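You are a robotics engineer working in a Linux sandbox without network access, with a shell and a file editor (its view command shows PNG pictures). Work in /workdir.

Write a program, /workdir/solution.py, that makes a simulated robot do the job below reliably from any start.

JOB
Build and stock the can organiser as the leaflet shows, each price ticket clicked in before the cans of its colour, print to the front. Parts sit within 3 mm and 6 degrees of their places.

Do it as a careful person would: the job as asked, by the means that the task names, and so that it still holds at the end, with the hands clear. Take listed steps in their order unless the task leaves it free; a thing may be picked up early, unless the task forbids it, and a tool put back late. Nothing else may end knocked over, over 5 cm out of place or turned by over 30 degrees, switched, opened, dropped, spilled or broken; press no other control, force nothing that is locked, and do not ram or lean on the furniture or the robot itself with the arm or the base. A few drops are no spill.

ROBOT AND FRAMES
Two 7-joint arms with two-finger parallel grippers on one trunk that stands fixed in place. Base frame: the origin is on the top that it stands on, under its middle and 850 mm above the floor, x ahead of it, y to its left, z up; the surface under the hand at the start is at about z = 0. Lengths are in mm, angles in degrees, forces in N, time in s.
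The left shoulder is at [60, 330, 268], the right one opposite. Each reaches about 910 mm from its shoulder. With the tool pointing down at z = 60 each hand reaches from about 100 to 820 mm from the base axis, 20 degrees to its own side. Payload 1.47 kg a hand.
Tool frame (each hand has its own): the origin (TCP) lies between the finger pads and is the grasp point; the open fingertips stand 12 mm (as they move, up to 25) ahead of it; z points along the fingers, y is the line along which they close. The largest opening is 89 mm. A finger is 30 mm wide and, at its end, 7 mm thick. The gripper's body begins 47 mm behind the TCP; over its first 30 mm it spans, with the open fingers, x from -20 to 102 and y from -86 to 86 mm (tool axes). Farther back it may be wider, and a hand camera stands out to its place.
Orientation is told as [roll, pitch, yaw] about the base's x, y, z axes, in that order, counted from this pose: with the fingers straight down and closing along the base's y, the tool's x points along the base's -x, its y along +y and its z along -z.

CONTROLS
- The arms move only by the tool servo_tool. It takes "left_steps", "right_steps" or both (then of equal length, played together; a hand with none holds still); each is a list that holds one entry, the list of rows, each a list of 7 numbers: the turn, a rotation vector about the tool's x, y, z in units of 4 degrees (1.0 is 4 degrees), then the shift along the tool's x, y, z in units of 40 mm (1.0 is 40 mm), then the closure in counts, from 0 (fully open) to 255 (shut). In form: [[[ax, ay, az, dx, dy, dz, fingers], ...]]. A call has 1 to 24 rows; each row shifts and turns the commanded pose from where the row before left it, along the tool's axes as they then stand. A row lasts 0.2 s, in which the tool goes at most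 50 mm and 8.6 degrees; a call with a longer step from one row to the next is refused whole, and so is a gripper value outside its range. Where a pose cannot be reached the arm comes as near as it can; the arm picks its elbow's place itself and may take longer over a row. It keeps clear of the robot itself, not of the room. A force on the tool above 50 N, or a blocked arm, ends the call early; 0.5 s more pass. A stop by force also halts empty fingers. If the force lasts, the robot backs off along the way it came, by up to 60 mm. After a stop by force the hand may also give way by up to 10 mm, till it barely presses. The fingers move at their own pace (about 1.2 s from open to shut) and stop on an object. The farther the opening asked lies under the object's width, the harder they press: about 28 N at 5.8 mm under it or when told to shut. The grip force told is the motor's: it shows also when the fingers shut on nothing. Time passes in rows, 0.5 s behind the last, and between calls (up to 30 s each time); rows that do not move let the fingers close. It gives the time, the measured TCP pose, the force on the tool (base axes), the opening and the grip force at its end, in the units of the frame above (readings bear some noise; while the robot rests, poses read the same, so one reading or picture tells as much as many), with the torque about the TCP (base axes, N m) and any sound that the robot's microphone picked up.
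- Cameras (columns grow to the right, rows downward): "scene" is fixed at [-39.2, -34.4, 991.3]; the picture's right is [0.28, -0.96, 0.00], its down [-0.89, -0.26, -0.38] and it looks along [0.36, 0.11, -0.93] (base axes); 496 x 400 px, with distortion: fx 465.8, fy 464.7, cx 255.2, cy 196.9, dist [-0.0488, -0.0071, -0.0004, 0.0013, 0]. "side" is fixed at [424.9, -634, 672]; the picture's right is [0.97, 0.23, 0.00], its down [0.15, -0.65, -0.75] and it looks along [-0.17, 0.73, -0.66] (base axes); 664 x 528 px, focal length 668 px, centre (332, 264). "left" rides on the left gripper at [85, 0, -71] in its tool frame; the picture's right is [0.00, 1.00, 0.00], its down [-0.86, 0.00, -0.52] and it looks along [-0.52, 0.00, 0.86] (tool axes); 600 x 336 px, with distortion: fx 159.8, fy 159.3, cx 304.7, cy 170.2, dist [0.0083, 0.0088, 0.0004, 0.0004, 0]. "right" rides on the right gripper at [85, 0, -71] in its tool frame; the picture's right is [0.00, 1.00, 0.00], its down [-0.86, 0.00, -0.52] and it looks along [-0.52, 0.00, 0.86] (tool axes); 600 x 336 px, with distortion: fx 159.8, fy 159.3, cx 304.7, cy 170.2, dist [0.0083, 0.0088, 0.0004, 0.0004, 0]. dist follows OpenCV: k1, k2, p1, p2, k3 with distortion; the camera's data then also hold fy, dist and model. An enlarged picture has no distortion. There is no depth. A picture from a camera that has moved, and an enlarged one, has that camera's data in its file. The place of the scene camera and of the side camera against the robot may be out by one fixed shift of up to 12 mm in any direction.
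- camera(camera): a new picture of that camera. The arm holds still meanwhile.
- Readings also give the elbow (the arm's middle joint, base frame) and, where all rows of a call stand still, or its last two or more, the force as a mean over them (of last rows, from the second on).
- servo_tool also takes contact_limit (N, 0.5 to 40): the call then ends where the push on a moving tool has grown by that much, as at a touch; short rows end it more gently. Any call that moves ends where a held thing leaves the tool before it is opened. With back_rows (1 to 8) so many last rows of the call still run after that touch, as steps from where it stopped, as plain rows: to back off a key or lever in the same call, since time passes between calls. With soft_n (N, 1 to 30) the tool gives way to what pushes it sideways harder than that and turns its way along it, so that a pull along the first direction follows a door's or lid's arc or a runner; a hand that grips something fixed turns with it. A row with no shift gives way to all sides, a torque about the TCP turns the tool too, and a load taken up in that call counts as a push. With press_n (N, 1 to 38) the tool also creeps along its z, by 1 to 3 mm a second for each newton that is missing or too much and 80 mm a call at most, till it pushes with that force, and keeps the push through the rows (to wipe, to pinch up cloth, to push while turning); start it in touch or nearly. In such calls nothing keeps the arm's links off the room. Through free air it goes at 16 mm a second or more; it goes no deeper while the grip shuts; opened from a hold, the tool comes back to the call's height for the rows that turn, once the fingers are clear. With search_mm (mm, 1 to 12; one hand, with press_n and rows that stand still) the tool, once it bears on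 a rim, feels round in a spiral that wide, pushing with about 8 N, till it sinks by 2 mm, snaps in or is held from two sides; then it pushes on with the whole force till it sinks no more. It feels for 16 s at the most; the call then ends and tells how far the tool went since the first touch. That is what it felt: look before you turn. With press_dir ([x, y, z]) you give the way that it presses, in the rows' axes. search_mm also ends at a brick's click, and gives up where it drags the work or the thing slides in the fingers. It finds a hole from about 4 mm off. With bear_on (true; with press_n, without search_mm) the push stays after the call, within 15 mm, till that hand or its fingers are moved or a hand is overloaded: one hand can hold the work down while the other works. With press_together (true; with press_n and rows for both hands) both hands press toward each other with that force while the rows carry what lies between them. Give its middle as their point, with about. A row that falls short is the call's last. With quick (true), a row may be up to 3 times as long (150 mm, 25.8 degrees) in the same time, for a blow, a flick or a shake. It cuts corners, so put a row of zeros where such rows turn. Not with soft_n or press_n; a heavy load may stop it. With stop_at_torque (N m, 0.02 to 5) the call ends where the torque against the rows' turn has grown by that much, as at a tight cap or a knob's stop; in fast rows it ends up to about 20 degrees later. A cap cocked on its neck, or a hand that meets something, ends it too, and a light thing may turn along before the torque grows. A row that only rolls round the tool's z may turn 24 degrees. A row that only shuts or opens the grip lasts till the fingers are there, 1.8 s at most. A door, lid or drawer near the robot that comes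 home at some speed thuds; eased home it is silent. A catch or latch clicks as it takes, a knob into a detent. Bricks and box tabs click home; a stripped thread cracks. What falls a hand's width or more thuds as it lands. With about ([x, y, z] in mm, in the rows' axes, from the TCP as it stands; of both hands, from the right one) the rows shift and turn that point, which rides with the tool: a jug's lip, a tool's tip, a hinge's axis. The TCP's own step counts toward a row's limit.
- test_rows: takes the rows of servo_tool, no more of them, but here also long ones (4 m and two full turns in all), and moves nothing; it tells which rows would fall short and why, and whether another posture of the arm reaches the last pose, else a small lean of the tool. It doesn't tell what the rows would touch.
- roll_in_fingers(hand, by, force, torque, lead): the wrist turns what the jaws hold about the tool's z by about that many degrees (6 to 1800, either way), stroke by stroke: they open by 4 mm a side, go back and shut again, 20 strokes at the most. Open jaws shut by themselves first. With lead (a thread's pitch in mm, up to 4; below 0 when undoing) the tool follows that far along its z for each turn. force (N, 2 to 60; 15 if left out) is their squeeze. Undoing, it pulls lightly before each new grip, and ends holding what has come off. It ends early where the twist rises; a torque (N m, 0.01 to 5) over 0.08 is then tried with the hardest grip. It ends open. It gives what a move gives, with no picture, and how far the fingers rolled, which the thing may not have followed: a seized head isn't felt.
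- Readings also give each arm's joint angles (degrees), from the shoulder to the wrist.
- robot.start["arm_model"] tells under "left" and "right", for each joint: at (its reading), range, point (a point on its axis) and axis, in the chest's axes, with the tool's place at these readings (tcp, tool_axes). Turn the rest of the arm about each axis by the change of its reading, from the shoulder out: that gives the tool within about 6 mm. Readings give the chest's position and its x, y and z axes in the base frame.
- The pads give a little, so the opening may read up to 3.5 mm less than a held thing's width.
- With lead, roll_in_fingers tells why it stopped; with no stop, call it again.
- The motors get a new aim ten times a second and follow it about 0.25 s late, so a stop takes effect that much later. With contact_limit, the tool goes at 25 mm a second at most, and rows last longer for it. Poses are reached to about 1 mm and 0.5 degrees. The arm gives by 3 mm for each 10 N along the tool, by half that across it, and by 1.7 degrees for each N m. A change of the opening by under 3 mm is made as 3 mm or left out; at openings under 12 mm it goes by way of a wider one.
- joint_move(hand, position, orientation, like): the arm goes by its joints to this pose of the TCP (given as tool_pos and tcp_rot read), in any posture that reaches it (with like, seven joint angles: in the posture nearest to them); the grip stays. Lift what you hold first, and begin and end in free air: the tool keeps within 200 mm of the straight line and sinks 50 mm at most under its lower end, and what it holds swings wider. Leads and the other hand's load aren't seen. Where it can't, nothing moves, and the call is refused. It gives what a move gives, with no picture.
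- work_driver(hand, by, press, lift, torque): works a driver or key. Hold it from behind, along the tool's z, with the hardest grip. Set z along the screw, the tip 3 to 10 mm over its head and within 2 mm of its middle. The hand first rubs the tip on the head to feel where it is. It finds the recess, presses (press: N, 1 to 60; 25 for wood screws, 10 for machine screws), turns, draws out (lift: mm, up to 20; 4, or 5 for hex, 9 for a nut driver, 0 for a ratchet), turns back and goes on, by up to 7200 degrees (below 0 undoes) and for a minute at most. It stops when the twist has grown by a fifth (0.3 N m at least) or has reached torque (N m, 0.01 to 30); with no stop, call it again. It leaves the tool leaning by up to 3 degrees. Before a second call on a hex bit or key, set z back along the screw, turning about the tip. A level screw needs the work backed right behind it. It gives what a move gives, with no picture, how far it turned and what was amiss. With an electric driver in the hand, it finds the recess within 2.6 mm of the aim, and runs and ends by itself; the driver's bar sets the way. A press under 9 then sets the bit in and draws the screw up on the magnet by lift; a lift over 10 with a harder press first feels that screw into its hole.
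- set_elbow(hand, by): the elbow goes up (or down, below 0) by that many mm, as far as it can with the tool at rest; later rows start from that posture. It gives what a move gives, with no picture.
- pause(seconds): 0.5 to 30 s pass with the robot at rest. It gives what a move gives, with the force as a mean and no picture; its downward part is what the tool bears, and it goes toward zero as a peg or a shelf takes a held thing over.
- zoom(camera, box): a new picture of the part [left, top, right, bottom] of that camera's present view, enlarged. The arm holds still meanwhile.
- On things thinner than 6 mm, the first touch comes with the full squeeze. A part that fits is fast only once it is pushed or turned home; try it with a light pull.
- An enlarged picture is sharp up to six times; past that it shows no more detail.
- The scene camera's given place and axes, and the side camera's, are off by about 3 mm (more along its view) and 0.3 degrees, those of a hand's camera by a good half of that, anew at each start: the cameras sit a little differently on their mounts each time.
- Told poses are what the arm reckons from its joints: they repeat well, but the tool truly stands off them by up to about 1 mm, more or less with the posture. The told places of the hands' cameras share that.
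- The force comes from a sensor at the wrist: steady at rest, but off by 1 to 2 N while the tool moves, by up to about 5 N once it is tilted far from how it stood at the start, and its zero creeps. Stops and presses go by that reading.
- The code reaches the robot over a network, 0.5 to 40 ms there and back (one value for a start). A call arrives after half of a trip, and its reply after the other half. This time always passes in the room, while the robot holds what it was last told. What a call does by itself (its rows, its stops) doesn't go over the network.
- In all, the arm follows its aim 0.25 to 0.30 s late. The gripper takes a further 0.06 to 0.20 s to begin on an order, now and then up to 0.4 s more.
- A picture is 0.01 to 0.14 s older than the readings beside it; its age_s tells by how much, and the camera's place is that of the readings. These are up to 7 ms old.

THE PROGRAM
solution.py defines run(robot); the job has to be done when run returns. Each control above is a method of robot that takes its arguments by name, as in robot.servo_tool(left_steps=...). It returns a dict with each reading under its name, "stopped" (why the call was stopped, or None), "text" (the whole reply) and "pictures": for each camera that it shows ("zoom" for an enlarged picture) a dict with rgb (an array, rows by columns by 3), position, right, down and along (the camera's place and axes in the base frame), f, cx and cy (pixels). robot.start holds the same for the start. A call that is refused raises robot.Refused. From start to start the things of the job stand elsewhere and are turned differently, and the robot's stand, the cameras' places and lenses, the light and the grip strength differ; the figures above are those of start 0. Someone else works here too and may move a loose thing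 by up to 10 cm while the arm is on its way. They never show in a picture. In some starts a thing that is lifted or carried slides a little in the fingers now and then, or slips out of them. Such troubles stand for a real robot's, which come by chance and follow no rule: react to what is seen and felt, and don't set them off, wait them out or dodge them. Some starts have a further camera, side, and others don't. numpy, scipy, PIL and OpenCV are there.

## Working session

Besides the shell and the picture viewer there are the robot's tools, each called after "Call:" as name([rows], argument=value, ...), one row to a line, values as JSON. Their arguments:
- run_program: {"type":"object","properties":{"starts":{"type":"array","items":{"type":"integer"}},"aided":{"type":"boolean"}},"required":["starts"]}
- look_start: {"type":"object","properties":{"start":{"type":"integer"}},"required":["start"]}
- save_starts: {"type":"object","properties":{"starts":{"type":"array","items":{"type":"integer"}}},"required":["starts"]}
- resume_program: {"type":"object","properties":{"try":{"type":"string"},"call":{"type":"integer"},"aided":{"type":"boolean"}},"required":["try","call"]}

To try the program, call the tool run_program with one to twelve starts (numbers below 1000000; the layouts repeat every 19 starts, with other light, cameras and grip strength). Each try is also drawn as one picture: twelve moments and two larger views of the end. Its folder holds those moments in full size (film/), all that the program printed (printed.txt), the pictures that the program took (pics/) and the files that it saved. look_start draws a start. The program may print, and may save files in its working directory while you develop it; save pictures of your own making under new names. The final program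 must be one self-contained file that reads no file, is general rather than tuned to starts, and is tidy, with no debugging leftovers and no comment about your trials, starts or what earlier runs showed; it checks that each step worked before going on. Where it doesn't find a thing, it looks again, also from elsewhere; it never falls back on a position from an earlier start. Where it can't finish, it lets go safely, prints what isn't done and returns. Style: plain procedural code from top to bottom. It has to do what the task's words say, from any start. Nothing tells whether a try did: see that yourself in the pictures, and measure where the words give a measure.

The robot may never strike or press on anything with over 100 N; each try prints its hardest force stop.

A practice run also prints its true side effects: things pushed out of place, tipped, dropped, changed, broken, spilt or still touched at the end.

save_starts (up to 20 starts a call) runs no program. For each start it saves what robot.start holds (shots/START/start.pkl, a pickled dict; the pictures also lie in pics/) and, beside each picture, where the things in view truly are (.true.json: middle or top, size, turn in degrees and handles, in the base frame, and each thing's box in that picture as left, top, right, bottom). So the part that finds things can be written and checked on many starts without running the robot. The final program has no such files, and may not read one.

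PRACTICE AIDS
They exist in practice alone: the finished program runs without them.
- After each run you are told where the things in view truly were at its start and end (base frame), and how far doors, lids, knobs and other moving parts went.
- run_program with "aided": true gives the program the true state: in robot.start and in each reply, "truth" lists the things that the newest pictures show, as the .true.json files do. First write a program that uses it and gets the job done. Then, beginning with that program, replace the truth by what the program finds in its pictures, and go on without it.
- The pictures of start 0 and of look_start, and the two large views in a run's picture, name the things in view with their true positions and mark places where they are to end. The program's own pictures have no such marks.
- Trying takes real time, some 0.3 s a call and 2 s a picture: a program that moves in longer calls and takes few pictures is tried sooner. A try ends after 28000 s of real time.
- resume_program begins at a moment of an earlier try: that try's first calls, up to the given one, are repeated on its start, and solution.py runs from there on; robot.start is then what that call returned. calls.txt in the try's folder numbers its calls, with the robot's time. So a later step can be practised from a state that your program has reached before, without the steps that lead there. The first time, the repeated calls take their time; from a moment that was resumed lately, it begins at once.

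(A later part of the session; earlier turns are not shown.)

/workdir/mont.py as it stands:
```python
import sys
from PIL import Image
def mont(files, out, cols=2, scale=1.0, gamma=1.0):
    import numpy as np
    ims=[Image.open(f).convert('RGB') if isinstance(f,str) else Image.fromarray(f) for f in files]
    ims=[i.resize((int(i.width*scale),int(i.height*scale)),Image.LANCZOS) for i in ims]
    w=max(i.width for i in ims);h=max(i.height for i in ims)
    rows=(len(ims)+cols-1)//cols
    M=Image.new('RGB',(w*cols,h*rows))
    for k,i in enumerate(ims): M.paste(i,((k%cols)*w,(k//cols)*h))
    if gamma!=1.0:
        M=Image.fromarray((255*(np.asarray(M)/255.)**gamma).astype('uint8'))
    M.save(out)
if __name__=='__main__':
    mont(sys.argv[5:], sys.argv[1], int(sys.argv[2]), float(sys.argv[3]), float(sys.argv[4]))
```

```bash
cd /workdir && cat src/e_job.py src/z_dev.py dev/rp.py
```

```text
# ---------------------------------------------------------------------------------------------
# Finding the things

def new_part(kind, colour, pose):
    return SimpleNamespace(kind=kind, colour=colour, pose=pose, step=None)


def move_base(cell, pose):
    """Note a new pose of the base, and of all that stands in it."""
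    for part in cell.parts:
        if part.step is not None:
            part.pose = pose @ inverse(cell.base) @ part.pose
    cell.base = pose


def views_over(cell, point, size, height=330):
    """Views from above of a place, one after the other, each from elsewhere."""
    for hand in sorted(HANDS, key=lambda name: np.linalg.norm(point - SHOULDERS[name])):
        for yaws in ((0, 30, -30), (180, 150, -150), (90, -90)):
            poses = [upright(*point[:2], height, yaw) @ shift(x) @ DOWN for yaw in yaws for x in (30, 0, 70)]
            if hover(cell, hand, poses):
                yield hand, look(cell, hand, shift(*point), size)


def find_rack(cell):
    """Find the rack with the plates. It also tells where the furniture stands."""
    slots = [(kind, colour, upright(x, y, 0, yaw)) for kind, colour, x, y, yaw in RACK_SLOTS]
    edges = np.concatenate([carried(slot, top_edges(kind, colour)) for kind, colour, slot in slots])
    middle = np.array([330, 380, CARRIER_TOP])
    for camera, size in (("right", (420, 600, 60)), ("left", (420, 600, 60)), ("scene", (420, 600, 60))):
        view = look(cell, camera, shift(*middle), size)
        for pose, score in search(view, edges, middle, 200, np.arange(-12, 13, 2), 2):
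            parts = [new_part(kind, colour, pose @ slot) for kind, colour, slot in slots]
            view.covers += [part_block(part, -1) for part in parts]
            move, share = fit_parts(view, pose, parts)
            del view.covers[-len(parts):]
            log(cell, "rack", camera, move @ pose, score, share)  # DEV
            if share > 0.5:
                cell.parts += [new_part(part.kind, part.colour, move @ part.pose) for part in parts]
                cell.anchor = (move @ pose)[:3, 3] * (1, 1, 0)
                return
    raise RuntimeError("the rack with the plates was not found")


def spot_base(cell, view, middle, radius):
    """Look for the base in one view, however it is turned. Returns whether it was there."""
    slots = [edge_points(transform(slot, rectangle(*SLOT_SIZE)), "black", 4) for slot in empty_slots(cell)]
    tops = [carried(seat_pose(np.eye(4), part.step), top_edges(part.kind, part.colour))
            for part in cell.parts if part.step is not None]
    edges = np.concatenate([edge_points(rectangle(*BASE_SIZE[:2]), "black", 8)] + slots + tops)
    fits = [fit_base(cell, view, pose) for pose, _ in search(view, edges, middle, radius, np.arange(0, 360, 2), 3)]
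    pose, share = max(fits, key=lambda fit: fit[1])
    log(cell, "base spotted", pose, [fit[1] for fit in fits])  # DEV
    if share > 0.55:
        move_base(cell, pose)
    return share > 0.55


def find_base(cell):
    middle = cell.anchor + (-20, -250, 0) if cell.base is None else cell.base[:3, 3] * (1, 1, 0)
    middle, size = middle + (0, 0, BASE_SIZE[2]), (400, 400, 0)
    if not spot_base(cell, look(cell, cell.active, shift(*middle), size), middle, 150):
        if not any(spot_base(cell, view, middle, 170) for _, view in views_over(cell, middle, size)):
            raise RuntimeError("the base was not found")


def calibrate(cell, hand):
    """Learn how a hand's camera sits on its mount, from two views of the base."""
    views, yaws = [], np.arange(0, 360, 30)
    for _ in range(4):
        x, y = cell.base[:2, 3]
        if not hover(cell, hand, [upright(x, y, 200, yaw) @ shift(out) @ DOWN for yaw in yaws for out in (20, -20)]):
            break
        view = look(cell, hand, cell.base, (*BASE_SIZE[:2], 0))
        pose, share = fit_base(cell, view, cell.base, (9, 3, 1.2))
        log(cell, "calibration view", hand, pose, share)  # DEV
        if share < 0.6 or views and apart(pose, cell.base)[0] > 8:
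            views = []
            find_base(cell)
            continue
        move_base(cell, pose)
        views.append(view)
        if len(views) == 2:
            cell.corrections[hand] = camera_correction(views, cell.base, empty_slots(cell))
            log(cell, "correction", cell.corrections[hand][:3, 3], apart(np.eye(4), cell.corrections[hand])[1])  # DEV
            return
        now = yaw_of(tool_pose(cell, hand) @ DOWN)
        yaws = [yaw for yaw in range(0, 360, 30) if abs(wrapped(yaw - now)) > 110]


def missing(cell, kind):
    """The colours of the parts of a kind whose whereabouts are not known."""
    colours = [step[1] for step in LEAFLET if step[0] == kind]
    for part in cell.parts:
        if part.kind == kind:
            colours.remove(part.colour)
    return colours


def confirm(cell, hand, part):
    """Zoom in on a place where a can or ticket seems to stand, and note it if one does."""
    width, _, height = SIZES[part.kind]
    ball = transform(part.pose, [(0, 0, height)])[None], np.array([10])
    if gaps(obstacles(cell), *ball).min() < -5:
        return
    view = look(cell, hand, part.pose, (width + 20, width + 20, height))
    if part.kind == "can":
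        part.pose, score = fit_can(view, part.pose)
        found, colour = score > 0.26, can_colour(view, part.pose)
    else:
        move, score = fit_parts(view, part.pose, [part])
        part.pose = move @ part.pose
        found, colour = score > 0.55, ticket_colour(view, part.pose)
    log(cell, "  confirm", part.kind, part.colour, part.pose, score, colour, getattr(view, "note", None))  # DEV
    if found and colour in missing(cell, part.kind) and part.colour in (colour, None):
        cell.parts.append(new_part(part.kind, colour, part.pose))


def find_stock(cell):
    """Find the cans and tickets whose whereabouts are not known."""
    middle = cell.anchor + (-10, -514, CARRIER_TOP)
    for hand, view in views_over(cell, middle + (0, 0, 50), (270, 270, 0)):
        for pose, score in search(view, rim_edges((20, 21.5)), middle, 220, count=10, grain=1.5, lines=True):
            if missing(cell, "can") and score > 0.3:
                confirm(cell, hand, new_part("can", None, pose))
        for colour in ("orange", "blue", "black"):
            if colour not in missing(cell, "ticket"):
                continue
            in_row = [part.pose @ shift(side * TICKET_PITCH) for part in cell.parts for side in (1, -1)
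                      if part.kind == "ticket" and part.step is None and colour == "black"]
            spotted = search(view, top_edges("ticket", colour), middle - (95, 0, 0), 130, np.arange(-180, 0, 4), 3)
            for pose in in_row + [pose for pose, _ in spotted]:
                if colour in missing(cell, "ticket"):
                    confirm(cell, hand, new_part("ticket", colour, pose))
        if len(cell.parts) == len(LEAFLET):
            return
    raise RuntimeError("not all cans and tickets were found")


def survey(cell):
    raised = cell.aim["right"].copy()
    raised[[0, 2], 3] = 380, 370
    servo(cell, "right", (raised, 45))
    find_rack(cell)
    cell.rest = {hand: rest_posture(cell, hand) for hand in HANDS}
    find_base(cell)
    calibrate(cell, "right")
    find_stock(cell)
    calibrate(cell, "left")


# ---------------------------------------------------------------------------------------------
# Handling one part

def holds(cell, hand, kind):
    return abs(reading(cell, hand, "finger_gap") - grip_width(kind)) < (2.5 if grip_width(kind) < 9 else 5)


def come_down(cell, hand, goal, clear, beyond):
    """Come straight down to a pose, feeling the way at the end. Returns how far above it that ended."""
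    height = max(cell.aim[hand][2, 3] - goal[2, 3], clear)
    if not servo(cell, hand, (shift(z=height) @ goal, 20), (shift(z=clear) @ goal, 35)):
        log(cell, "   off", tool_pose(cell, hand)[:3, 3] - cell.aim[hand][:3, 3], verbose=True)  # DEV
        servo(cell, hand, (shift(z=-beyond) @ goal, 4), contact_limit=7)
    return tool_pose(cell, hand)[2, 3] - goal[2, 3]


def rise(cell, hand, height):
    start = cell.aim[hand]
    return servo(cell, hand, (shift(z=14) @ start, 7), (shift(z=height) @ start, 35))


def press_down(cell, hand, rows, **options):
    down = tool_pose(cell, hand)[:3, :3].T @ (0, 0, -1)
    stopped = servo_rows(cell, hand, np.zeros((rows, 6)), press_dir=down.tolist(), **options)
    cell.aim[hand] = tool_pose(cell, hand)
    log(cell, "   pressed", options, cell.aim[hand][:3, 3], reading(cell, hand, "contact_force"), cell.heard)  # DEV
    return stopped or ""


def measure_part(view, part):
    """Where a view shows a part that stands about where it should, or None."""
    if part.kind == "can":
        pose, score = fit_can(view, part.pose)
        view.share = score  # DEV
        return pose if score > 0.26 else None
    move, share = fit_parts(view, part.pose, [part], (9, 9, 0, 2, 0, 9))
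    view.share = share  # DEV
    return move @ part.pose if share > 0.55 else None


def see_part(cell, hand, part):
    """Measure a loose part afresh from above. Returns whether it is still about where it was."""
    width, _, height = SIZES[part.kind]
    view = look(cell, hand, part.pose, (width + 40, 150 if "stop" in part.kind else 90, height))
    if part.kind not in ("can", "ticket"):
        group = [item for item in cell.parts if item.step is None and item.kind not in ("can", "ticket")]
        move, share = fit_parts(view, part.pose, group, (9, 9, 1, 0, 0, 9))
        for item in group if share > 0.5 else []:
            item.pose = move @ item.pose
    pose = measure_part(view, part)
    log(cell, "  seen", pose, view.share, pose is not None and apart(pose, part.pose), truth(cell, part, pose))  # DEV
    if pose is None:
        return False
    part.pose = upright(*pose[:3, 3], yaw_of(pose))
    if part.kind == "can":
        log(cell, "  colour", can_colour(view, part.pose), view.note, verbose=True)  # DEV
    if part.kind == "ticket":
        log(cell, "  print", shows_print(view, part.pose), getattr(view, "note", None), verbose=True)  # DEV
    return True


def see_base(cell, hand):
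    """Measure the base afresh from above. Returns whether it is still about where it was."""
    view = look(cell, hand, cell.base, (*BASE_SIZE[:2], 60))
    pose, share = fit_base(cell, view, cell.base)
    log(cell, "  base", pose, "moved", apart(pose, cell.base), share, verbose=share > 0.6)  # DEV
    if share > 0.45:
        move_base(cell, pose)
    return share > 0.45


def see_load(cell, hand):
    """Measure how the held part sits in the fingers."""
    held, tool = cell.held[hand], tool_pose(cell, hand)
    width, thickness, height = SIZES[held.part.kind]
    look(cell, hand, tool @ held.in_hand @ shift(z=-15), (width + 20, thickness + 20, height + 25))
    log(cell, "  load", truth(cell, held.part))  # DEV


def lose(cell, part):
    """Forget where a part was, and look for it."""
    for hand in HANDS:  # DEV
        look(cell, hand)  # DEV
    look(cell, "scene", cell.base, (500, 800, 0))  # DEV
    log(cell, "LOST", part.kind, part.colour, cell.heard)  # DEV
    if part.kind not in ("can", "ticket"):
        raise RuntimeError("a plate is lost")
    cell.parts = [item for item in cell.parts if item is not part]
    find_stock(cell)


def grip(cell, part, plan):
    """Take hold of a part. Returns whether the fingers have it."""
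    hand = plan.hand
    take_turn(cell, hand)
    set_fingers(cell, hand, open_gap(part.kind))
    if travel(cell, hand, plan.posture):
        return False
    if not see_part(cell, hand, part):
        lose(cell, part)
        return False
    if come_down(cell, hand, part.pose @ plan.grasp, 36, 0) < 3:
        set_fingers(cell, hand, 0)
        log(cell, "  grip", reading(cell, hand, "finger_gap"), reading(cell, hand, "contact_force"), verbose=True)  # DEV
        if holds(cell, hand, part.kind):
            cell.held[hand] = SimpleNamespace(part=part, in_hand=inverse(plan.grasp))
            return True
    log(cell, "GRIP FAILED", tool_pose(cell, hand), reading(cell, hand, "finger_gap"))  # DEV
    set_fingers(cell, hand, open_gap(part.kind))
    rise(cell, hand, carry_height(cell, part))
    return False


def let_go(cell, hand):
    """Take the weight off the hand, open it, and rise."""
    part = cell.held[hand].part
    if reading(cell, hand, "contact_force")[2] > 1.5:
        eased = cell.aim[hand].copy()
        eased[2, 3] = tool_pose(cell, hand)[2, 3] + 0.5
        servo(cell, hand, (eased, 5))
    log(cell, "  let go", reading(cell, hand, "contact_force"), verbose=True)  # DEV
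    set_fingers(cell, hand, release_gap(part.kind))
    cell.held[hand] = None
    rise(cell, hand, carry_height(cell, part))


def insert(cell, hand, seat):
    """Lower the held part into its place. Returns whether it went home."""
    kind = cell.held[hand].part.kind
    goal = seat @ inverse(cell.held[hand].in_hand)
    cell.heard = []
    above = come_down(cell, hand, goal, 118 if kind == "can" else TAB_DEPTH + 12, 12)
    log(cell, "  down", above, reading(cell, hand, "contact_force"), cell.heard)  # DEV
    if not holds(cell, hand, kind):
        return False
    if kind != "can" and above > 7 and "sank" not in press_down(cell, hand, 2, press_n=12, search_mm=4):
        return "snap" in cell.heard
    for force in (14, 22) if kind == "ticket" else ():
        if "snap" not in cell.heard:
            press_down(cell, hand, 5, press_n=force)
    log(cell, "  seated", tool_pose(cell, hand)[:3, 3] - goal[:3, 3], verbose=True)  # DEV
    return kind != "can" or above < 20


def deliver(cell, hand, step):
    """Carry the held part to its place and put it in. Returns whether it is there."""
    part = cell.held[hand].part
    for _ in range(4):
        plan = plan_delivery(cell, hand, seat_pose(cell.base, step))
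        if plan is None:
            raise RuntimeError("no delivery")
        take_turn(cell, hand)
        stopped = travel(cell, hand, plan[1])
        if not holds(cell, hand, part.kind):
            return False
        if stopped:
            continue
        if not see_base(cell, hand):
            find_base(cell)
            continue
        see_load(cell, hand)
        seat = seat_pose(cell.base, step) @ turn("z", plan[0])
        if insert(cell, hand, seat):
            part.pose, part.step = seat, step
            let_go(cell, hand)
            return True
        rise(cell, hand, seat[2, 3] + carry_height(cell, part) - (cell.aim[hand] @ cell.held[hand].in_hand)[2, 3])
    raise RuntimeError("the part does not go in")


def check_seat(cell, hand, part):
    width, _, height = SIZES[part.kind]
    view = look(cell, hand, part.pose, (width + 20, 60, height))
    pose = measure_part(view, part)
    error = pose is not None and inverse(seat_pose(cell.base, part.step)) @ pose
    log(cell, "  check", error, pose is not None and np.degrees(error[1, 2]), view.share, truth(cell, part))  # DEV


def do_step(cell, step):
    for _ in range(4):
        plan = None
        for cell.margin in MARGINS:
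            for part in spare_parts(cell, step):
                plan = plan or plan_transfer(cell, part, seat_pose(cell.base, step))
                if plan:
                    break
            if plan:
                break
        if not plan:
            raise RuntimeError("no plan")
        log(cell, step, part.kind, part.colour, plan.hand, "lean", plan.lean, "cost", plan.cost)  # DEV
        if not grip(cell, part, plan):
            continue
        rise(cell, plan.hand, carry_height(cell, part))
        if holds(cell, plan.hand, part.kind) and deliver(cell, plan.hand, step):
            check_seat(cell, plan.hand, part)
            return
        cell.held[plan.hand] = None
        lose(cell, part)
    raise RuntimeError("the step failed")


def make_room(cell):
    """Slide the base, by a plate that stands in it, to where the hands can reach all of its places."""
    distance = best_slide(cell)
    handle = next(part for part in cell.parts if part.step == 0)
    plan = distance and plan_transfer(cell, handle, shift(distance) @ handle.pose)
    if plan and grip(cell, handle, plan):
        start = tool_pose(cell, plan.hand)
        servo(cell, plan.hand, (shift(distance) @ cell.aim[plan.hand], 4), contact_limit=20)
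        log(cell, "  slid", tool_pose(cell, plan.hand)[:3, 3] - start[:3, 3], reading(cell, plan.hand, "contact_force"))  # DEV
        move_base(cell, shift(*(tool_pose(cell, plan.hand) - start)[:2, 3]) @ cell.base)
        let_go(cell, plan.hand)
        if not see_base(cell, plan.hand):
            find_base(cell)


def run(robot):
    cell = SimpleNamespace(robot=robot, readings=dict(robot.start), heard=[], parts=[], base=None, anchor=None,
                           margin=MARGINS[0], active="right", corrections={},
                           held=dict.fromkeys(HANDS), counts=dict.fromkeys(HANDS, 0))
    cell.aim = {hand: tool_pose(cell, hand) for hand in HANDS}
    cell.mounts = {hand: inverse(cell.aim[hand]) @ camera_pose(robot.start["pictures"][hand]) for hand in HANDS}
    try:
        survey(cell)
        for step in range(len(LEAFLET)):
            do_step(cell, step)
            if step == 0:
                make_room(cell)
        take_turn(cell, other(cell.active))
    except RuntimeError as trouble:
        print("Not done:", trouble)
    log(cell, "end", _time.time() - _T0)  # DEV


import time as _time
_T0 = _time.time()
def _fmt(x):
    if isinstance(x, np.ndarray) and x.shape == (4, 4):
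        return "<%.1f %.1f %.1f|%.1f>" % (*x[:3, 3], yaw_of(x))
    if isinstance(x, np.ndarray) and x.ndim == 0: x = float(x)
    if isinstance(x, (np.ndarray, list, tuple)):
        return "(" + " ".join(_fmt(v) for v in x) + ")"
    if isinstance(x, (float, np.floating)):
        return ("%.2f" if abs(x) < 1 else "%.1f") % x
    return str(x)
def log(cell, *items, verbose=False):
    with open("log.txt", "a") as f:
        f.write("%4.0f #%d v%d %s%s\n" % (cell.readings["t"], _N[0], len(_V) - 1, "~" if verbose else "", " ".join(_fmt(x) for x in items)))
def heard(cell):
    return {k: v for k, v in cell.readings.items() if "sound" in k or "heard" in k}
def truth(cell, part, pose=None):
    things = cell.readings.get("truth")
    if not things: return ""
    things = things["things"] if isinstance(things, dict) else things
    c = transform(part.pose if pose is None else pose, [(0, 0, (SIZES[part.kind][2] - (0 if part.kind == "can" else TAB_DEPTH)) / 2)])[0]
    t = min(things, key=lambda t: np.linalg.norm(t["centre"] - c))
    d = np.round(t["centre"] - c, 1)
    if np.linalg.norm(d) > 45: return ""
    return "true d%s yaw %d tilt %s" % (_fmt(d), (t["yaw"] - yaw_of(part.pose if pose is None else pose) + 90) % 180 - 90, t.get("tilt"))
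_N = [0]
_call = call
def call(cell, control, **arguments):
    reply = _call(cell, control, **arguments)
    _N[0] += 1
    with open("replies.txt", "a") as f:
        f.write("#%d %s %s\n%s\n" % (_N[0], control, str(arguments)[:300], reply["text"][:1500]))
    if reply["stopped"] and ("contact_limit" not in arguments or "held" in reply["stopped"]): log(cell, "STOP", control, reply["stopped"][:110], verbose="it sank" in reply["stopped"])
    if reply.get("heard") not in (None, "snap"): log(cell, "HEARD", reply["heard"])
    return reply
import pickle as _pickle, copy as _copy, sys as _sys
_V = []
_look = look
def look(cell, camera, pose=None, size=None):
    view = _look(cell, camera, pose, size)
    state = _copy.deepcopy({k: v for k, v in vars(cell).items() if k not in ("robot", "readings")})
    state["readings"] = {k: v for k, v in cell.readings.items() if k != "pictures"}
    _V.append(dict(state=state, camera=camera, why=_sys._getframe(1).f_code.co_name, covers=list(view.covers)))
    with open("views.pkl", "ab") as f: _pickle.dump(_V[-1], f)
    return view
import sys,json,glob,pickle,time,os
import numpy as np
sys.path.insert(0,'/workdir')
exec(''.join(open(f).read() for f in sorted(glob.glob('/workdir/src/[a-e]_*.py'))))
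_d=open('/workdir/src/z_dev.py').read()
exec(_d[:_d.index('def log(')]+_d[_d.index('def heard('):_d.index('_N = [0]')])
QUIET=[False]
def log(cell,*items,verbose=False):
    if not QUIET[0]: print(' '.join(_fmt(x) for x in items))
from dev.u import load,SH
from mont import mont
np.set_printoptions(suppress=True,precision=2,linewidth=200)
def files(run): return sorted(glob.glob(f'/workdir/runs/{run}/pics/*_zoom.png'),key=lambda f:int(os.path.basename(f).split('_')[0]))
def records(run):
    out=[]
    with open(f'/workdir/runs/{run}/views.pkl','rb') as f:
        while True:
            try: out.append(pickle.load(f))
            except EOFError: return out
def V(f,corr=np.eye(4)):
    p=load(f); v=as_view(p,corr); v.rgb=p['rgb']; return v
def replay(run,k,recs=None):
    r=(recs or records(run))[k]; cell=SimpleNamespace(**r['state'])
    v=V(files(run)[k],cell.corrections.get(r['camera'],np.eye(4))); v.covers=list(r['covers']); v.why=r['why']; v.camera=r['camera']
    return cell,v
def draw(view,items,zoom=1,gamma=.7):
    im=cv2.resize((255*(view.rgb/255.)**gamma).astype('u1'),None,fx=zoom,fy=zoom,interpolation=cv2.INTER_CUBIC)
    for pts,col in items:
        for u,v in project(view,pts):
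            if abs(u)<5000 and abs(v)<5000: cv2.circle(im,(int(((u+.5)*zoom-.5)*16),int(((v+.5)*zoom-.5)*16)),12,col,-1,cv2.LINE_AA,4)
    return im
def outline(view,part): return transform(part.pose,part_edges(view,part.pose,part.kind,part.colour)[:,:3])
```

```bash
cd /workdir && ls runs; for s in 4 21 31; do echo "=== $s"; grep -v '~' runs/017_start$s/log.txt | cut -c1-170 | sed -n '1,200p' | awk 'NR<=28 || /LOST|STOP|FAIL|slid|HEARD|end/' ; done
```

```text
002_start0
003_start0
004_start0
005_start0
006_start0
007_start0
008_start4
009_start0
009_start12
009_start18
009_start4
010_start12
010_start4
011_start12
011_start4
012_start4
013_start4
014_start0
015_start0
016_start0
017_start21
017_start31
017_start37
017_start4
=== 4
   2 #3 v0 rack right <309.6 501.6 16.0|-0.1> 0.42 0.57
   4 #5 v1 base spotted <259.9 262.9 15.3|1.8> (0.89 0.58 0.63)
  24 #15 v2 calibration view right <260.5 263.6 16.0|1.8> 0.93
  29 #18 v3 calibration view right <257.6 263.3 16.1|1.8> 0.93
  29 #18 v3 correction (0.96 -1.3 -0.79) 0.14
  34 #24 v5   confirm can None <279.7 -77.1 16.0|0.0> 0.36 black (-0.00 0.01 0.40 124)
  36 #26 v6   confirm can None <279.8 -6.9 16.0|51.0> 0.35 blue (-0.18 -0.04 0.71 89)
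  37 #28 v7   confirm can None <362.9 74.9 16.0|-9.0> 0.30 black (0.00 0.07 0.31 124)
  38 #30 v8   confirm can None <279.8 64.5 16.0|24.0> 0.34 orange (0.01 0.22 0.88 73)
  40 #32 v9   confirm can None <378.4 -6.2 16.0|0.0> 0.38 orange (0.15 0.32 0.57 128)
  41 #34 v10   confirm can None <378.1 -77.2 16.0|24.0> 0.38 blue (-0.24 -0.05 0.39 129)
  42 #36 v11   confirm ticket orange <199.9 -79.2 16.0|-90.4> 0.73 orange (0.38 0.95)
  44 #38 v12   confirm ticket blue <200.1 64.6 16.0|-90.1> 0.75 blue (-0.28 0.68)
  45 #40 v13   confirm ticket black <199.4 -151.2 16.0|-90.4> 0.00 black (-0.00 1.1)
  46 #42 v14   confirm ticket black <200.0 -8.3 16.0|-90.2> 0.58 black (0.01 0.50)
  56 #49 v15 calibration view left <259.9 264.1 18.3|1.8> 0.95
  63 #53 v16 calibration view left <258.0 261.5 18.1|1.7> 0.89
  63 #53 v16 correction (-1.8 -0.72 -0.34) 0.08
  63 #53 v16 0 tall stop red left lean 0 cost 4.3
  70 #59 v17   seen <251.6 579.2 16.1|-89.9> 1.0 (0.06 0.24) true d(-1.5 -0.20 0.40) yaw 0 tilt 0
  84 #70 v19   load true d(-0.90 1.3 0.20) yaw 0 tilt 0
  88 #72 v19   down -0.06 (0.00 0.20 0.00) ()
  91 #76 v20   check <-0.6 -0.1 0.0|-0.0> 0.01 1.0 true d(-1.8 2.0 0.80) yaw 0 tilt 1
  91 #76 v20    slide 0 inf
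  91 #76 v20    slide 25 30.1
  91 #76 v20    slide -25 inf
  91 #76 v20    slide 45 22.6
  91 #76 v20    slide -45 inf
 106 #85 v21   slid (7.1 0.10 0.10) (-1.4 0.30 0.50)
 641 #486 v87 end 1197.8
=== 21
   2 #3 v0 rack right <306.3 307.8 16.0|2.9> 0.46 0.72
   4 #5 v1 base spotted <247.7 72.5 18.1|-94.7> (0.77 0.51 0.74)
  15 #12 v2 calibration view right <248.6 70.8 17.5|-94.7> 0.94
  20 #15 v3 calibration view right <253.2 75.6 17.6|-94.6> 0.94
  20 #15 v3 correction (-0.76 2.2 1.5) 0.23
  26 #21 v5   confirm can None <280.0 -207.0 16.0|51.0> 0.52 blue (-0.13 -0.06 0.54 95)
  27 #23 v6   confirm can None <279.9 -277.8 16.0|-2.0> 0.45 black (-0.02 0.03 0.34 121)
  28 #25 v7   confirm can None <279.7 -135.5 16.0|26.0> 0.50 orange (0.01 0.24 0.65 69)
  30 #27 v8   confirm can None <379.0 -278.0 16.0|26.0> 0.41 blue (-0.23 -0.05 0.32 130)
  31 #29 v9   confirm can None <378.9 -135.4 16.0|-26.0> 0.40 black (0.01 0.08 0.28 125)
  32 #31 v10   confirm can None <339.6 -192.9 16.0|94.0> 0.21 black (-0.00 0.00 0.52 119)
  34 #33 v11   confirm can None <434.7 -0.8 16.0|96.0> 0.25 None (-0.00 0.03 0.99 133)
  35 #35 v12   confirm can None <378.8 -206.4 16.0|0.0> 0.36 orange (0.17 0.39 0.54 128)
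  36 #37 v13   confirm ticket orange <199.5 -279.8 16.0|-89.9> 0.75 orange (0.42 0.95)
  38 #39 v14   confirm ticket blue <199.3 -135.3 16.0|-90.0> 0.75 blue (-0.26 0.61)
  39 #41 v15   confirm ticket black <199.6 -351.8 16.0|-89.9> 0.00 black (0.00 1.3)
  40 #43 v16   confirm ticket black <199.5 -208.4 16.0|-90.0> 0.58 black (0.00 0.49)
  48 #50 v17 calibration view left <252.1 72.9 18.2|-94.7> 0.92
  54 #54 v18 calibration view left <251.2 72.5 18.5|-94.7> 0.90
  54 #54 v18 correction (-0.13 -0.82 -0.41) 0.15
  54 #54 v18 0 tall stop red right lean 15 cost 11.3
  70 #66 v19   seen <250.3 376.5 15.6|-86.9> 1.0 (0.15 0.20) true d(-0.40 0.50 0.90) yaw 0 tilt 0
  83 #76 v21   load true d(-0.20 0.20 -0.00) yaw 0 tilt 0
  87 #78 v21   down 0.20 (-0.20 -0.20 1.4) ()
  90 #82 v22   check <-0.1 -0.2 0.0|-179.7> 0.48 1.0 true d(0.00 -0.20 1.0) yaw 0 tilt 0
  90 #82 v22    slide 0 15.0
  90 #82 v22 1 tall stop red right lean 0 cost 4.6
  98 #87 v23   seen <253.8 304.5 15.6|-87.1> 1.0 (0.17 0.13) true d(-0.80 0.50 0.90) yaw 0 tilt 0
 597 #447 v86 end 1126.1
=== 31
   2 #3 v0 rack right <299.2 461.9 16.0|0.2> 0.49 0.72
   4 #5 v1 base spotted <320.0 218.4 18.6|93.6> (0.82 0.64 0.63)
  17 #12 v2 calibration view right <320.9 218.8 18.8|93.6> 0.93
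  21 #15 v3 calibration view right <321.7 222.4 18.6|93.6> 0.87
  21 #15 v3 correction (1.9 0.31 0.68) 0.19
  27 #21 v5   confirm can None <279.7 -57.2 16.0|49.0> 0.44 blue (-0.16 -0.06 0.71 107)
  29 #23 v6   confirm can None <372.3 29.6 16.0|-73.0> 0.32 black (0.00 0.04 0.34 128)
  30 #25 v7   confirm can None <378.2 -56.5 16.0|1.0> 0.34 orange (0.14 0.29 0.56 129)
  31 #27 v8   confirm can None <279.9 -128.0 16.0|0.0> 0.42 black (0.00 0.02 0.41 122)
  32 #29 v9   confirm can None <279.2 14.3 16.0|25.0> 0.44 orange (0.06 0.23 0.88 86)
  34 #31 v10   confirm can None <378.6 -128.3 16.0|25.0> 0.34 blue (-0.24 -0.07 0.42 129)
  35 #33 v11   confirm ticket orange <199.5 -130.7 16.0|-89.7> 0.83 orange (0.39 0.88)
  37 #35 v12   confirm ticket blue <198.9 13.3 16.0|-89.9> 0.90 blue (-0.28 0.53)
  38 #37 v13   confirm ticket black <199.9 -202.7 16.0|-89.7> 0.00 black (-0.01 1.1)
  39 #39 v14   confirm ticket black <199.5 -59.3 16.0|-89.6> 0.85 black (0.02 0.49)
  46 #45 v15 calibration view left <323.4 224.1 17.3|93.3> 0.94
  50 #48 v16 calibration view left <319.7 220.6 17.3|93.3> 0.87
  50 #48 v16 correction (-1.5 -1.7 -1.1) 0.12
  50 #48 v16 0 tall stop red left lean 0 cost 4.2
  57 #53 v17   seen <244.3 536.7 15.2|-89.9> 1.0 (0.19 0.29) true d(-0.40 -0.70 1.3) yaw 0 tilt 0
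  68 #63 v19   load true d(-0.60 0.40 1.4) yaw 0 tilt 0
  72 #65 v19   down -0.17 (0.20 0.20 0.60) ()
  76 #69 v20   check <0.4 0.5 0.0|179.9> 0.36 1.0 true d(0.10 0.80 1.4) yaw 0 tilt 0
  76 #69 v20    slide 0 inf
  76 #69 v20    slide 25 inf
  76 #69 v20    slide -25 12.7
  81 #73 v21   seen <319.3 283.6 17.1|-176.8> 1.0 (0.51 0.43) true d(-0.30 0.20 1.4) yaw 0 tilt 0
  88 #77 v21   slid (-18.4 -0.40 4.3) (9.4 -0.70 1.4)
 229 #188 v43 end 428.1
```

View /workdir/start0/pics/000_scene.png

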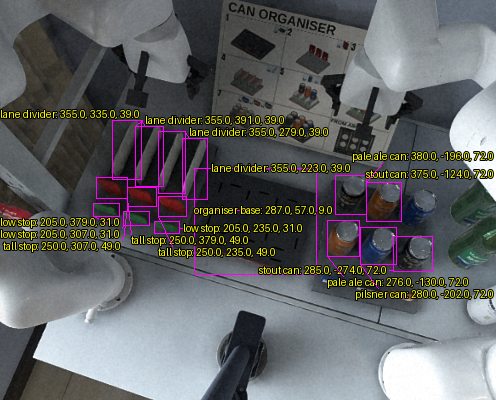

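```bash
cd /workdir && grep -A14 -E '^#(84|85) ' runs/017_start4/replies.txt | cut -c1-400 | grep -vE 'joint angles|elbow|chest|right_' | head -40; echo; tail -14 runs/017_start4/log.txt | cut -c1-200; echo; tail -14 runs/017_start21/log.txt | cut -c1-200
```

```text
#84 servo_tool {'left_steps': [[[0.0, 0.0, 0.0, 0.0, 0.0, 0.0, 255]]]}
t: 104.7
left_tool_pos: [321.0, 266.8, 88.6]
left_tcp_rot: [0.1, -0.1, 92.0]
left_contact_force: [0.3, 0.3, -0.3]
left_mean force: [0.24, 0.24, -0.3]
left_wrist_torque: [-0.04, 0.01, 0.01]
left_finger_gap: 4.1
left_finger_force: 25.4
--
#85 servo_tool {'left_steps': [[[-4.0876268114537356e-34, 1.471302099350053e-32, 2.10359603040002e-18, 0.0029049905718558475, -0.09370498134985905, 0.0, 255], [-4.0876268114537356e-34, 1.471302099350053e-32, 2.10359603040002e-18, 0.0029049905718558475, -0.09370498134985905, 3.098369823471714e-37, 255], [-4.0876268
t: 106.3
left_tool_pos: [328.1, 266.9, 88.7]
left_tcp_rot: [2.6, -0.1, 91.9]
left_contact_force: [-1.4, 0.3, 0.5]
left_wrist_torque: [-0.06, 0.13, 0.0]
left_finger_gap: 4.1
left_finger_force: 25.1

 611 #466 v84 ~  base <261.5 264.3 16.1|1.7> moved (3.6 0.18) 0.82
 613 #468 v85   load 
 614 #469 v85 ~   off (0.09 -0.80 -0.27)
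 616 #470 v85   down 3.0 (-0.50 -0.20 1.1) ()
 618 #471 v85    pressed {'press_n': 14} (178.7 196.1 59.9) (-3.9 -6.4 14.0) (snap)
 618 #471 v85 ~  seated (-0.71 0.20 1.8)
 619 #472 v85 ~  let go (-2.9 -3.8 11.4)
 624 #476 v86   check <-0.3 0.6 0.0|0.2> -0.38 1.0 true d(25.6 1.0 6.9) yaw 0 tilt 0
 624 #476 v86 17 ticket orange right lean 0 cost 21.5
 630 #481 v87   seen <199.3 -78.6 16.0|-90.0> 1.0 (0.76 0.37) 
 630 #481 v87 ~  print True (1.6 0.40)
 632 #482 v87 ~   off (-0.02 0.24 0.70)
 637 #484 v87 ~  grip 47.9 (0.00 0.00 0.30)
 641 #486 v87 end 1197.8

 554 #422 v83 ~  grip 47.9 (-0.10 0.30 0.60)
 560 #427 v84 ~  base <252.9 72.3 18.0|-94.6> moved (0.54 0.09) 0.68
 561 #429 v85   load 
 563 #430 v85 ~   off (0.09 0.19 0.17)
 565 #431 v85   down 1.7 (0.30 -0.10 1.4) ()
 566 #432 v85    pressed {'press_n': 14} (194.1 161.8 60.3) (-2.3 -7.5 15.3) (snap)
 566 #432 v85 ~  seated (0.29 0.49 0.27)
 567 #433 v85 ~  let go (-2.1 -6.9 13.7)
 572 #437 v86   check <-0.1 -0.1 0.0|0.3> 0.08 1.0 true d(-1.5 -25.3 5.0) yaw 0 tilt 0
 572 #437 v86 17 ticket orange left lean 7 cost 29.3
 588 #444 v86 17 ticket orange left lean 7 cost 23.5
 591 #445 v86 17 ticket orange left lean 7 cost 23.5
 594 #446 v86 17 ticket orange left lean 7 cost 23.5
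 597 #447 v86 end 1126.1
```

```bash
cd /workdir && for s in 4 21 37; do echo == $s; grep -E 'check|  down|^ *[0-9]+ #[0-9]+ v[0-9]+ [0-9]+ ' runs/017_start$s/log.txt | cut -d' ' -f4- | sed 's/^ *v[0-9]* //' | cut -c1-120 | paste - - - | sed 's/\t/ | /g; s/  */ /g' | cut -c1-210; done
```

```text
== 4
#53 v16 0 tall stop red left lean 0 cost 4.3 | #72 v19 down -0.06 (0.00 0.20 0.00) () | #76 v20 check <-0.6 -0.1 0.0|-0.0> 0.01 1.0 true d(-1.8 2.0 0.80) yaw 0 tilt 1
1 tall stop red left lean 0 cost 3.0 | down 0.85 (-0.50 0.10 0.70) () | check <-0.0 -0.1 0.0|0.0> 0.46 1.0 true d(-0.20 0.80 0.80) yaw 0 tilt 1
2 tall stop red left lean 0 cost 4.3 | down -0.25 (-0.70 0.50 0.00) () | check <0.1 -0.0 0.0|-0.1> -0.80 0.88 true d(-1.8 1.5 0.40) yaw 0 tilt 0
3 low stop green left lean 15 cost 11.1 | down 1.2 (0.40 0.80 0.40) () | check <0.7 -0.3 0.0|-0.2> 0.16 1.0 true d(-0.10 2.0 0.60) yaw 0 tilt 0
4 low stop green left lean -15 cost 19.8 | down 1.5 (0.80 4.2 0.90) () | check <-0.2 -0.1 0.0|179.7> 0.23 1.0 true d(1.6 1.5 1.0) yaw 0 tilt 0
5 low stop green right lean 30 cost 15.6 | down 1.2 (0.60 0.00 0.70) () | check <-0.4 -0.2 0.0|-0.2> 0.15 1.0 true d(-0.70 -0.70 1.2) yaw 0 tilt 0
6 divider white left lean 0 cost 7.8 | down -0.61 (0.20 1.1 1.3) () | check <-0.8 0.0 0.0|-0.0> 0.36 1.0 true d(-1.1 2.1 0.40) yaw 0 tilt 0
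7 divider white left lean 0 cost 5.1 | down 0.07 (0.40 0.50 0.20) () | check <-0.7 -0.2 0.0|0.0> 0.47 1.0 true d(-1.0 2.0 0.50) yaw 0 tilt 0
8 divider white left lean 0 cost 8.2 | down -1.1 (-1.0 0.30 0.80) () | check <0.4 0.2 0.0|179.9> 0.31 0.99 true d(1.3 2.5 0.20) yaw 0 tilt 0
9 divider white left lean 0 cost 8.8 | down -2.0 (-4.0 1.5 1.7) () | check <0.1 -1.2 0.0|180.0> 0.48 0.98 true d(0.20 1.6 -1.1) yaw 0 tilt 0
10 can orange left lean 0 cost 3.4 | down 0.77 (0.00 0.60 -2.5) () | check <0.0 0.6 0.0|-1.7> 0.00 0.46 true d(-0.90 2.5 0.90) yaw -1 tilt 0
11 can blue left lean 0 cost 6.9 | down 0.69 (-0.30 0.40 -2.4) () | check <-0.0 -1.1 0.0|-2.6> 0.00 0.38 true d(30.7 2.9 -21.8) yaw -89 tilt 0
12 can black left lean 0 cost 4.9 | down -0.03 (0.20 0.70 -2.4) () | check <0.2 0.4 0.0|0.3> 0.00 0.36 true d(-1.1 0.40 0.30) yaw 0 tilt 0
13 can orange left lean 0 cost 7.0 | down -0.71 (-0.10 1.1 -2.2) () | check <1.0 0.3 0.0|0.5> 0.00 0.41 true d(0.20 0.70 -0.10) yaw 1 tilt 0
14 can blue left lean 0 cost 13.9 | down 1.0 (-0.40 0.50 -2.4) () | check <0.9 -0.9 0.0|-1.6> 0.00 0.41 true d(0.20 0.30 1.2) yaw 0 tilt 0
15 can black left lean 0 cost 15.4 | down -1.5 (0.10 0.50 -2.3) () | check <1.1 -0.0 0.0|-1.5> 0.00 0.38 true d(0.70 2.2 -0.60) yaw 0 tilt 0
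16 ticket blue right lean 0 cost 7.9 | down 3.0 (-0.50 -0.20 1.1) () | check <-0.3 0.6 0.0|0.2> -0.38 1.0 true d(25.6 1.0 6.9) yaw 0 tilt 0
17 ticket orange right lean 0 cost 21.5 | | 
== 21
#54 v18 0 tall stop red right lean 15 cost 11.3 | #78 v21 down 0.20 (-0.20 -0.20 1.4) () | #82 v22 check <-0.1 -0.2 0.0|-179.7> 0.48 1.0 true d(0.00 -0.20 1.0) yaw 0 tilt 0
#82 v22 1 tall stop red right lean 0 cost 4.6 | down 0.24 (0.50 0.20 1.3) () | check <0.1 -0.1 0.0|-179.8> -0.07 0.98 true d(-0.60 0.60 1.0) yaw 0 tilt 0
2 tall stop red right lean 0 cost 3.7 | down -0.36 (-0.30 -0.10 1.5) () | check <0.0 0.1 0.0|0.2> 0.41 1.0 true d(-0.10 0.20 0.30) yaw 0 tilt 0
3 low stop green right lean 15 cost 8.9 | down 0.07 (-0.40 -0.10 1.2) () | check <-0.8 -0.2 0.0|-179.9> -0.06 1.0 true d(0.80 0.70 0.50) yaw 0 tilt 0
4 low stop green right lean 0 cost 5.1 | down 0.35 (-0.10 -0.20 0.90) () | check <0.0 -0.1 0.0|0.0> 0.04 1.0 true d(0.10 -0.10 0.00) yaw 0 tilt 0
5 low stop green right lean 0 cost 3.6 | down -0.12 (-0.40 -0.20 0.90) () | check <-0.1 0.0 0.0|0.2> 0.08 1.0 true d(0.40 0.40 -0.00) yaw 0 tilt 0
6 divider white left lean 0 cost 10.1 | down 0.48 (0.00 0.10 -0.50) () | check <-0.0 -0.4 0.0|0.1> 0.18 1.0 true d(0.50 -0.00 0.40) yaw 0 tilt 0
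7 divider white left lean 0 cost 3.0 | down 0.32 (-0.30 0.70 2.0) () | check <-0.1 0.4 0.0|-0.1> -0.13 1.0 true d(1.1 0.10 0.00) yaw 0 tilt 0
8 divider white left lean 0 cost 6.0 | down -1.2 (-0.20 -0.40 0.40) () | check <-0.1 -0.0 0.0|179.8> 0.15 1.0 true d(0.70 -0.30 -0.70) yaw 0 tilt 0
9 divider white left lean 0 cost 4.5 | down -1.6 (-0.70 0.20 0.70) () | check <0.2 -0.2 0.0|179.7> 0.06 1.0 true d(0.60 0.30 -1.1) yaw 0 tilt 0
10 can orange left lean 0 cost 3.7 | down -0.99 (-0.10 -0.40 -2.6) () | check <0.7 0.4 0.0|179.7> 0.00 0.46 true d(0.60 0.20 -0.50) yaw 0 tilt 0
11 can blue right lean 0 cost 9.8 | down -0.18 (0.00 0.00 -1.7) () | check <-1.0 0.6 0.0|178.6> 0.00 0.54 true d(-2.9 -29.7 -22.6) yaw -89 tilt 0
12 can black right lean 0 cost 6.8 | down 0.17 (0.00 0.00 -1.7) () | check <-1.5 -0.4 0.0|177.6> 0.00 0.46 true d(1.2 1.0 0.50) yaw -1 tilt 0
13 can orange right lean 0 cost 6.1 | down -0.27 (0.00 -0.10 -1.8) () | check <-0.8 -0.1 0.0|-175.4> 0.00 0.45 true d(0.70 -0.20 -0.10) yaw 1 tilt 0
14 can blue right lean 0 cost 12.3 | down 0.36 (-0.20 0.00 -1.7) () | check <-0.2 0.3 0.0|178.6> 0.00 0.47 true d(1.5 -0.00 0.80) yaw 0 tilt 0
15 can black right lean 0 cost 15.3 | down -0.17 (0.00 0.10 -1.9) () | check <0.4 -0.1 0.0|-2.3> 0.00 0.52 true d(-1.3 -0.10 0.20) yaw -1 tilt 0
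16 ticket blue right lean 0 cost 8.6 | down 1.7 (0.30 -0.10 1.4) () | check <-0.1 -0.1 0.0|0.3> 0.08 1.0 true d(-1.5 -25.3 5.0) yaw 0 tilt 0
17 ticket orange left lean 7 cost 29.3 | 17 ticket orange left lean 7 cost 23.5 | 17 ticket orange left lean 7 cost 23.5
17 ticket orange left lean 7 cost 23.5 | | 
== 37
#49 v16 0 tall stop red left lean 0 cost 11.9 | #69 v19 down -0.64 (0.50 -0.20 0.60) () | #73 v20 check <-0.7 -0.7 0.0|-0.2> 0.16 1.0 true d(0.90 0.40 1.9) yaw 0 tilt 0
#73 v20 1 tall stop red right lean 0 cost 9.1 | down 0.79 (0.00 -0.20 0.40) () | check <-0.1 -0.4 0.0|179.9> 0.19 0.98 true d(0.50 -0.30 3.2) yaw 0 tilt 0
2 tall stop red right lean 0 cost 3.9 | down -1.6 (0.20 -0.50 0.90) () | check <0.5 -0.2 0.0|0.1> -0.19 1.0 true d(-0.60 -0.20 2.2) yaw 0 tilt 0
3 low stop green right lean 15 cost 8.2 | down -1.3 (-0.10 -0.50 0.50) () | check <-0.7 -0.0 0.0|179.6> -0.04 1.0 true d(1.1 -0.30 2.7) yaw 0 tilt 0
4 low stop green right lean 0 cost 6.9 | down 0.32 (-0.10 -0.20 0.90) () | check <0.1 0.4 0.0|-0.1> 0.00 1.0 true d(-0.10 -0.40 3.1) yaw 0 tilt 0
5 low stop green right lean 0 cost 3.7 | down 0.14 (0.20 -0.10 0.50) () | check <0.5 0.2 0.0|-0.2> -0.01 1.0 true d(-0.40 -0.50 2.8) yaw 0 tilt 0
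6 divider white left lean 0 cost 10.1 | down 0.17 (0.80 -0.60 0.90) () | check <0.7 0.0 0.0|-0.3> 0.16 1.0 true d(0.40 -1.3 2.1) yaw 0 tilt 0
7 divider white left lean 0 cost 6.7 | down -0.71 (-0.40 0.90 2.1) () | check <-0.1 -0.1 0.0|-0.1> 0.12 0.95 true d(0.30 0.20 1.9) yaw 0 tilt 0
8 divider white left lean 0 cost 4.0 | down 0.06 (0.40 -0.40 0.00) () | check <0.4 0.1 0.0|-0.1> 0.19 1.0 true d(0.10 -0.10 2.2) yaw 0 tilt 0
9 divider white left lean 0 cost 3.8 | down -0.91 (0.50 0.50 0.70) () | check <0.4 -0.1 0.0|0.0> -0.01 0.98 true d(0.30 -0.70 1.2) yaw 0 tilt 0
10 can orange left lean 0 cost 3.5 | down 1.4 (0.60 0.20 0.10) () | check <-1.3 -0.1 0.0|177.2> 0.00 0.51 true d(0.20 1.0 1.6) yaw -1 tilt 0
11 can blue right lean 0 cost 9.9 | down 3.5 (-0.20 -0.40 -1.9) () | check <-0.8 2.3 0.0|-177.7> 0.00 0.50 true d(-6.1 -30.1 -19.4) yaw -89 tilt 0
12 can black right lean 0 cost 5.4 | down 2.8 (-0.20 -0.50 -2.3) () | check <-1.0 1.3 0.0|179.2> 0.00 0.44 true d(3.6 -0.20 3.4) yaw 1 tilt 0
13 can orange right lean 0 cost 5.8 | down 3.6 (0.10 0.00 -2.0) () | check <0.2 1.5 0.0|-176.7> 0.00 0.36 true d(1.0 -1.9 3.6) yaw 2 tilt 0
14 can blue right lean 0 cost 12.1 | down 2.8 (-0.10 -0.30 -2.3) () | check <1.0 1.0 0.0|178.3> 0.00 0.38 true d(0.60 -2.6 3.6) yaw 0 tilt 0
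15 can black right lean 0 cost 13.1 | down 2.1 (0.00 -0.20 -2.0) () | check <-0.0 -0.4 0.0|179.3> 0.00 0.36 true d(0.70 -1.2 2.7) yaw -1 tilt 0
16 ticket blue right lean 0 cost 7.9 | down 3.4 (0.90 2.4 -1.2) (snap) | check <0.0 0.6 0.0|0.1> -0.32 1.0 true d(-5.5 -26.4 8.7) yaw 0 tilt 0
17 ticket orange left lean 7 cost 27.5 | 17 ticket orange left lean 7 cost 19.4 | down 0.65 (-1.1 -1.6 -0.90) (snap)
 check <0.4 0.0 0.0|-0.4> 0.27 0.96 true d(-5.8 -25.4 5.9) yaw 0 tilt 0 | 18 ticket black left lean 0 cost 12.1 | down 1.9 (1.4 1.6 -1.4) (snap)
 check <-0.1 -0.1 0.0|-0.1> -0.40 0.71 true d(-5.8 -25.2 6.2) yaw 0 tilt 0 | | 
```

```bash
cd /workdir && awk '/^#85 /,/^#86 /' runs/017_start4/replies.txt | cut -c1-300 | tail -12; echo ----; awk '/^#485 /,0' runs/017_start4/replies.txt | cut -c1-260 | grep -vE 'elbow|chest|left_|torque'; echo ----; awk '/^#443 /,0' runs/017_start21/replies.txt | cut -c1-360 | grep -vE 'chest|right_|torque|force|gap'
```

```text
right_tcp_rot: [2.8, 7.6, -74.8]
right_contact_force: [0.1, 0.2, -0.2]
right_wrist_torque: [-0.05, 0.02, 0.02]
right_finger_gap: 88.7
right_finger_force: 0.0
right_joint angles: [80.3, -10.5, -103.1, 85.0, -2.6, 95.1, -128.0]
right_elbow: [99.1, -403.1, 554.0]
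left joints allow a turn about the tool's z of: [150.0, -290.0]
chest position: [-0.0, -0.2, 268.1]
chest axes: [[1.0, 0.0, 0.0], [0.0, 1.0, 0.0], [0.0, 0.0, 1.0]]
stopped in row 6 (left hand): the force on the tool changed by as much as was asked; the commanded pose now lies on the row's line, as far along as the tool got
#86 servo_tool {'left_steps': [[[0.0, 0.0, 0.0, 0.0, 0.0, 0.0, 209]]]}
----
#485 servo_tool {'right_steps': [[[-1.2562313920750609e-36, 8.827812596100317e-32, -1.4792396945925802e-20, 0.0, 0.0, -0.1749999999999999, 255], [-1.2562313920750609e-36, 8.827812596100317e-32, -1.4792396945925802e-20, 1.0785207688568515e-33, 1.534776177103512
t: 638.7
right_tool_pos: [195.0, -79.5, 195.3]
right_tcp_rot: [-0.1, 0.1, 0.0]
right_contact_force: [0.3, 0.1, -0.3]
right_finger_gap: 47.9
right_finger_force: 26.2
right_joint angles: [51.8, -36.4, 9.2, 154.0, 6.1, 62.2, -123.7]
right joints allow a turn about the tool's z of: [350.0, -120.0]
#486 joint_move {'hand': 'right', 'position': [205.16666339853325, 95.03320340588618, 241.64157453574535], 'orientation': [1.3444184054310304, 2.9800423473347446, 1.6860093760461778], 'like': [66.55902972011734, -4.447819026214614, 2.9649307008878107, 119.7045
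t: 641.0
right_tool_pos: [205.1, 94.4, 241.7]
right_tcp_rot: [1.3, 2.8, 1.7]
right_contact_force: [0.1, 0.1, -0.1]
right_finger_gap: 47.9
right_finger_force: 26.3
right_joint angles: [65.4, -4.6, 4.2, 119.9, 3.7, 64.6, -113.7]
----
#443 joint_move {'hand': 'left', 'position': [437.27901308783646, -23.64944680852273, 409.08583040465385], 'orientation': [-7.093088669866355, 0.37156177802771034, 77.17796567488406], 'like': [84.13043095860219, 5.9134934895849405, -42.643880531069804, 83.47424118440598, 0.8910553339151306, 85.77874565532795, -60.9
t: 585.5
left_tool_pos: [437.8, -23.3, 409.0]
left_tcp_rot: [-7.0, 0.5, 77.2]
left_joint angles: [85.1, 6.1, -43.9, 83.4, 1.2, 85.8, -61.2]
left_elbow: [102.0, 265.1, 555.1]
#444 joint_move {'hand': 'left', 'position': [340.1691144945752, -179.21596017094487, 317.8724154151323], 'orientation': [-7.3945024629765905, 5.9866962134753425, 127.88986549336246], 'like': [86.96086191720437, 18.72698697916988, -27.987761062139608, 82.04848236881197, 0.48211066783026124, 76.45749131065591, 8.794
t: 587.5
left_tool_pos: [340.4, -179.0, 317.9]
left_tcp_rot: [-7.5, 5.9, 127.9]
left_joint angles: [90.6, 19.5, -32.8, 81.9, 2.3, 76.7, 7.6]
left_elbow: [87.0, 190.0, 528.8]
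#445 joint_move {'hand': 'right', 'position': [477.84460123852944, -545.3468198021952, 397.6293815501365], 'orientation': [2.7519636874586397, 7.514664145652749, -74.8192384867688], 'like': [85.0, -8.0, -110.0, 85.0, 0.0, 95.0, -130.0]}
t: 590.7
left_tool_pos: [340.2, -178.9, 317.6]
left_tcp_rot: [-7.4, 5.9, 127.8]
left_joint angles: [90.6, 19.5, -32.8, 82.0, 2.3, 76.6, 7.6]
left_elbow: [86.9, 190.0, 530.0]
#446 joint_move {'hand': 'right', 'position': [477.84460123852944, -545.3468198021952, 397.6293815501365], 'orientation': [2.7519636874586397, 7.514664145652749, -74.8192384867688], 'like': [85.0, -8.0, -110.0, 85.0, 0.0, 95.0, -130.0]}
t: 593.8
left_tool_pos: [340.2, -178.9, 317.6]
left_tcp_rot: [-7.4, 5.9, 127.8]
left_joint angles: [90.6, 19.5, -32.8, 82.0, 2.3, 76.6, 7.6]
left_elbow: [86.9, 190.0, 530.0]
#447 joint_move {'hand': 'right', 'position': [477.84460123852944, -545.3468198021952, 397.6293815501365], 'orientation': [2.7519636874586397, 7.514664145652749, -74.8192384867688], 'like': [85.0, -8.0, -110.0, 85.0, 0.0, 95.0, -130.0]}
t: 597.0
left_tool_pos: [340.2, -178.9, 317.6]
left_tcp_rot: [-7.4, 5.9, 127.8]
left_joint angles: [90.6, 19.5, -32.8, 82.0, 2.3, 76.6, 7.6]
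left_elbow: [86.9, 190.0, 530.0]
```

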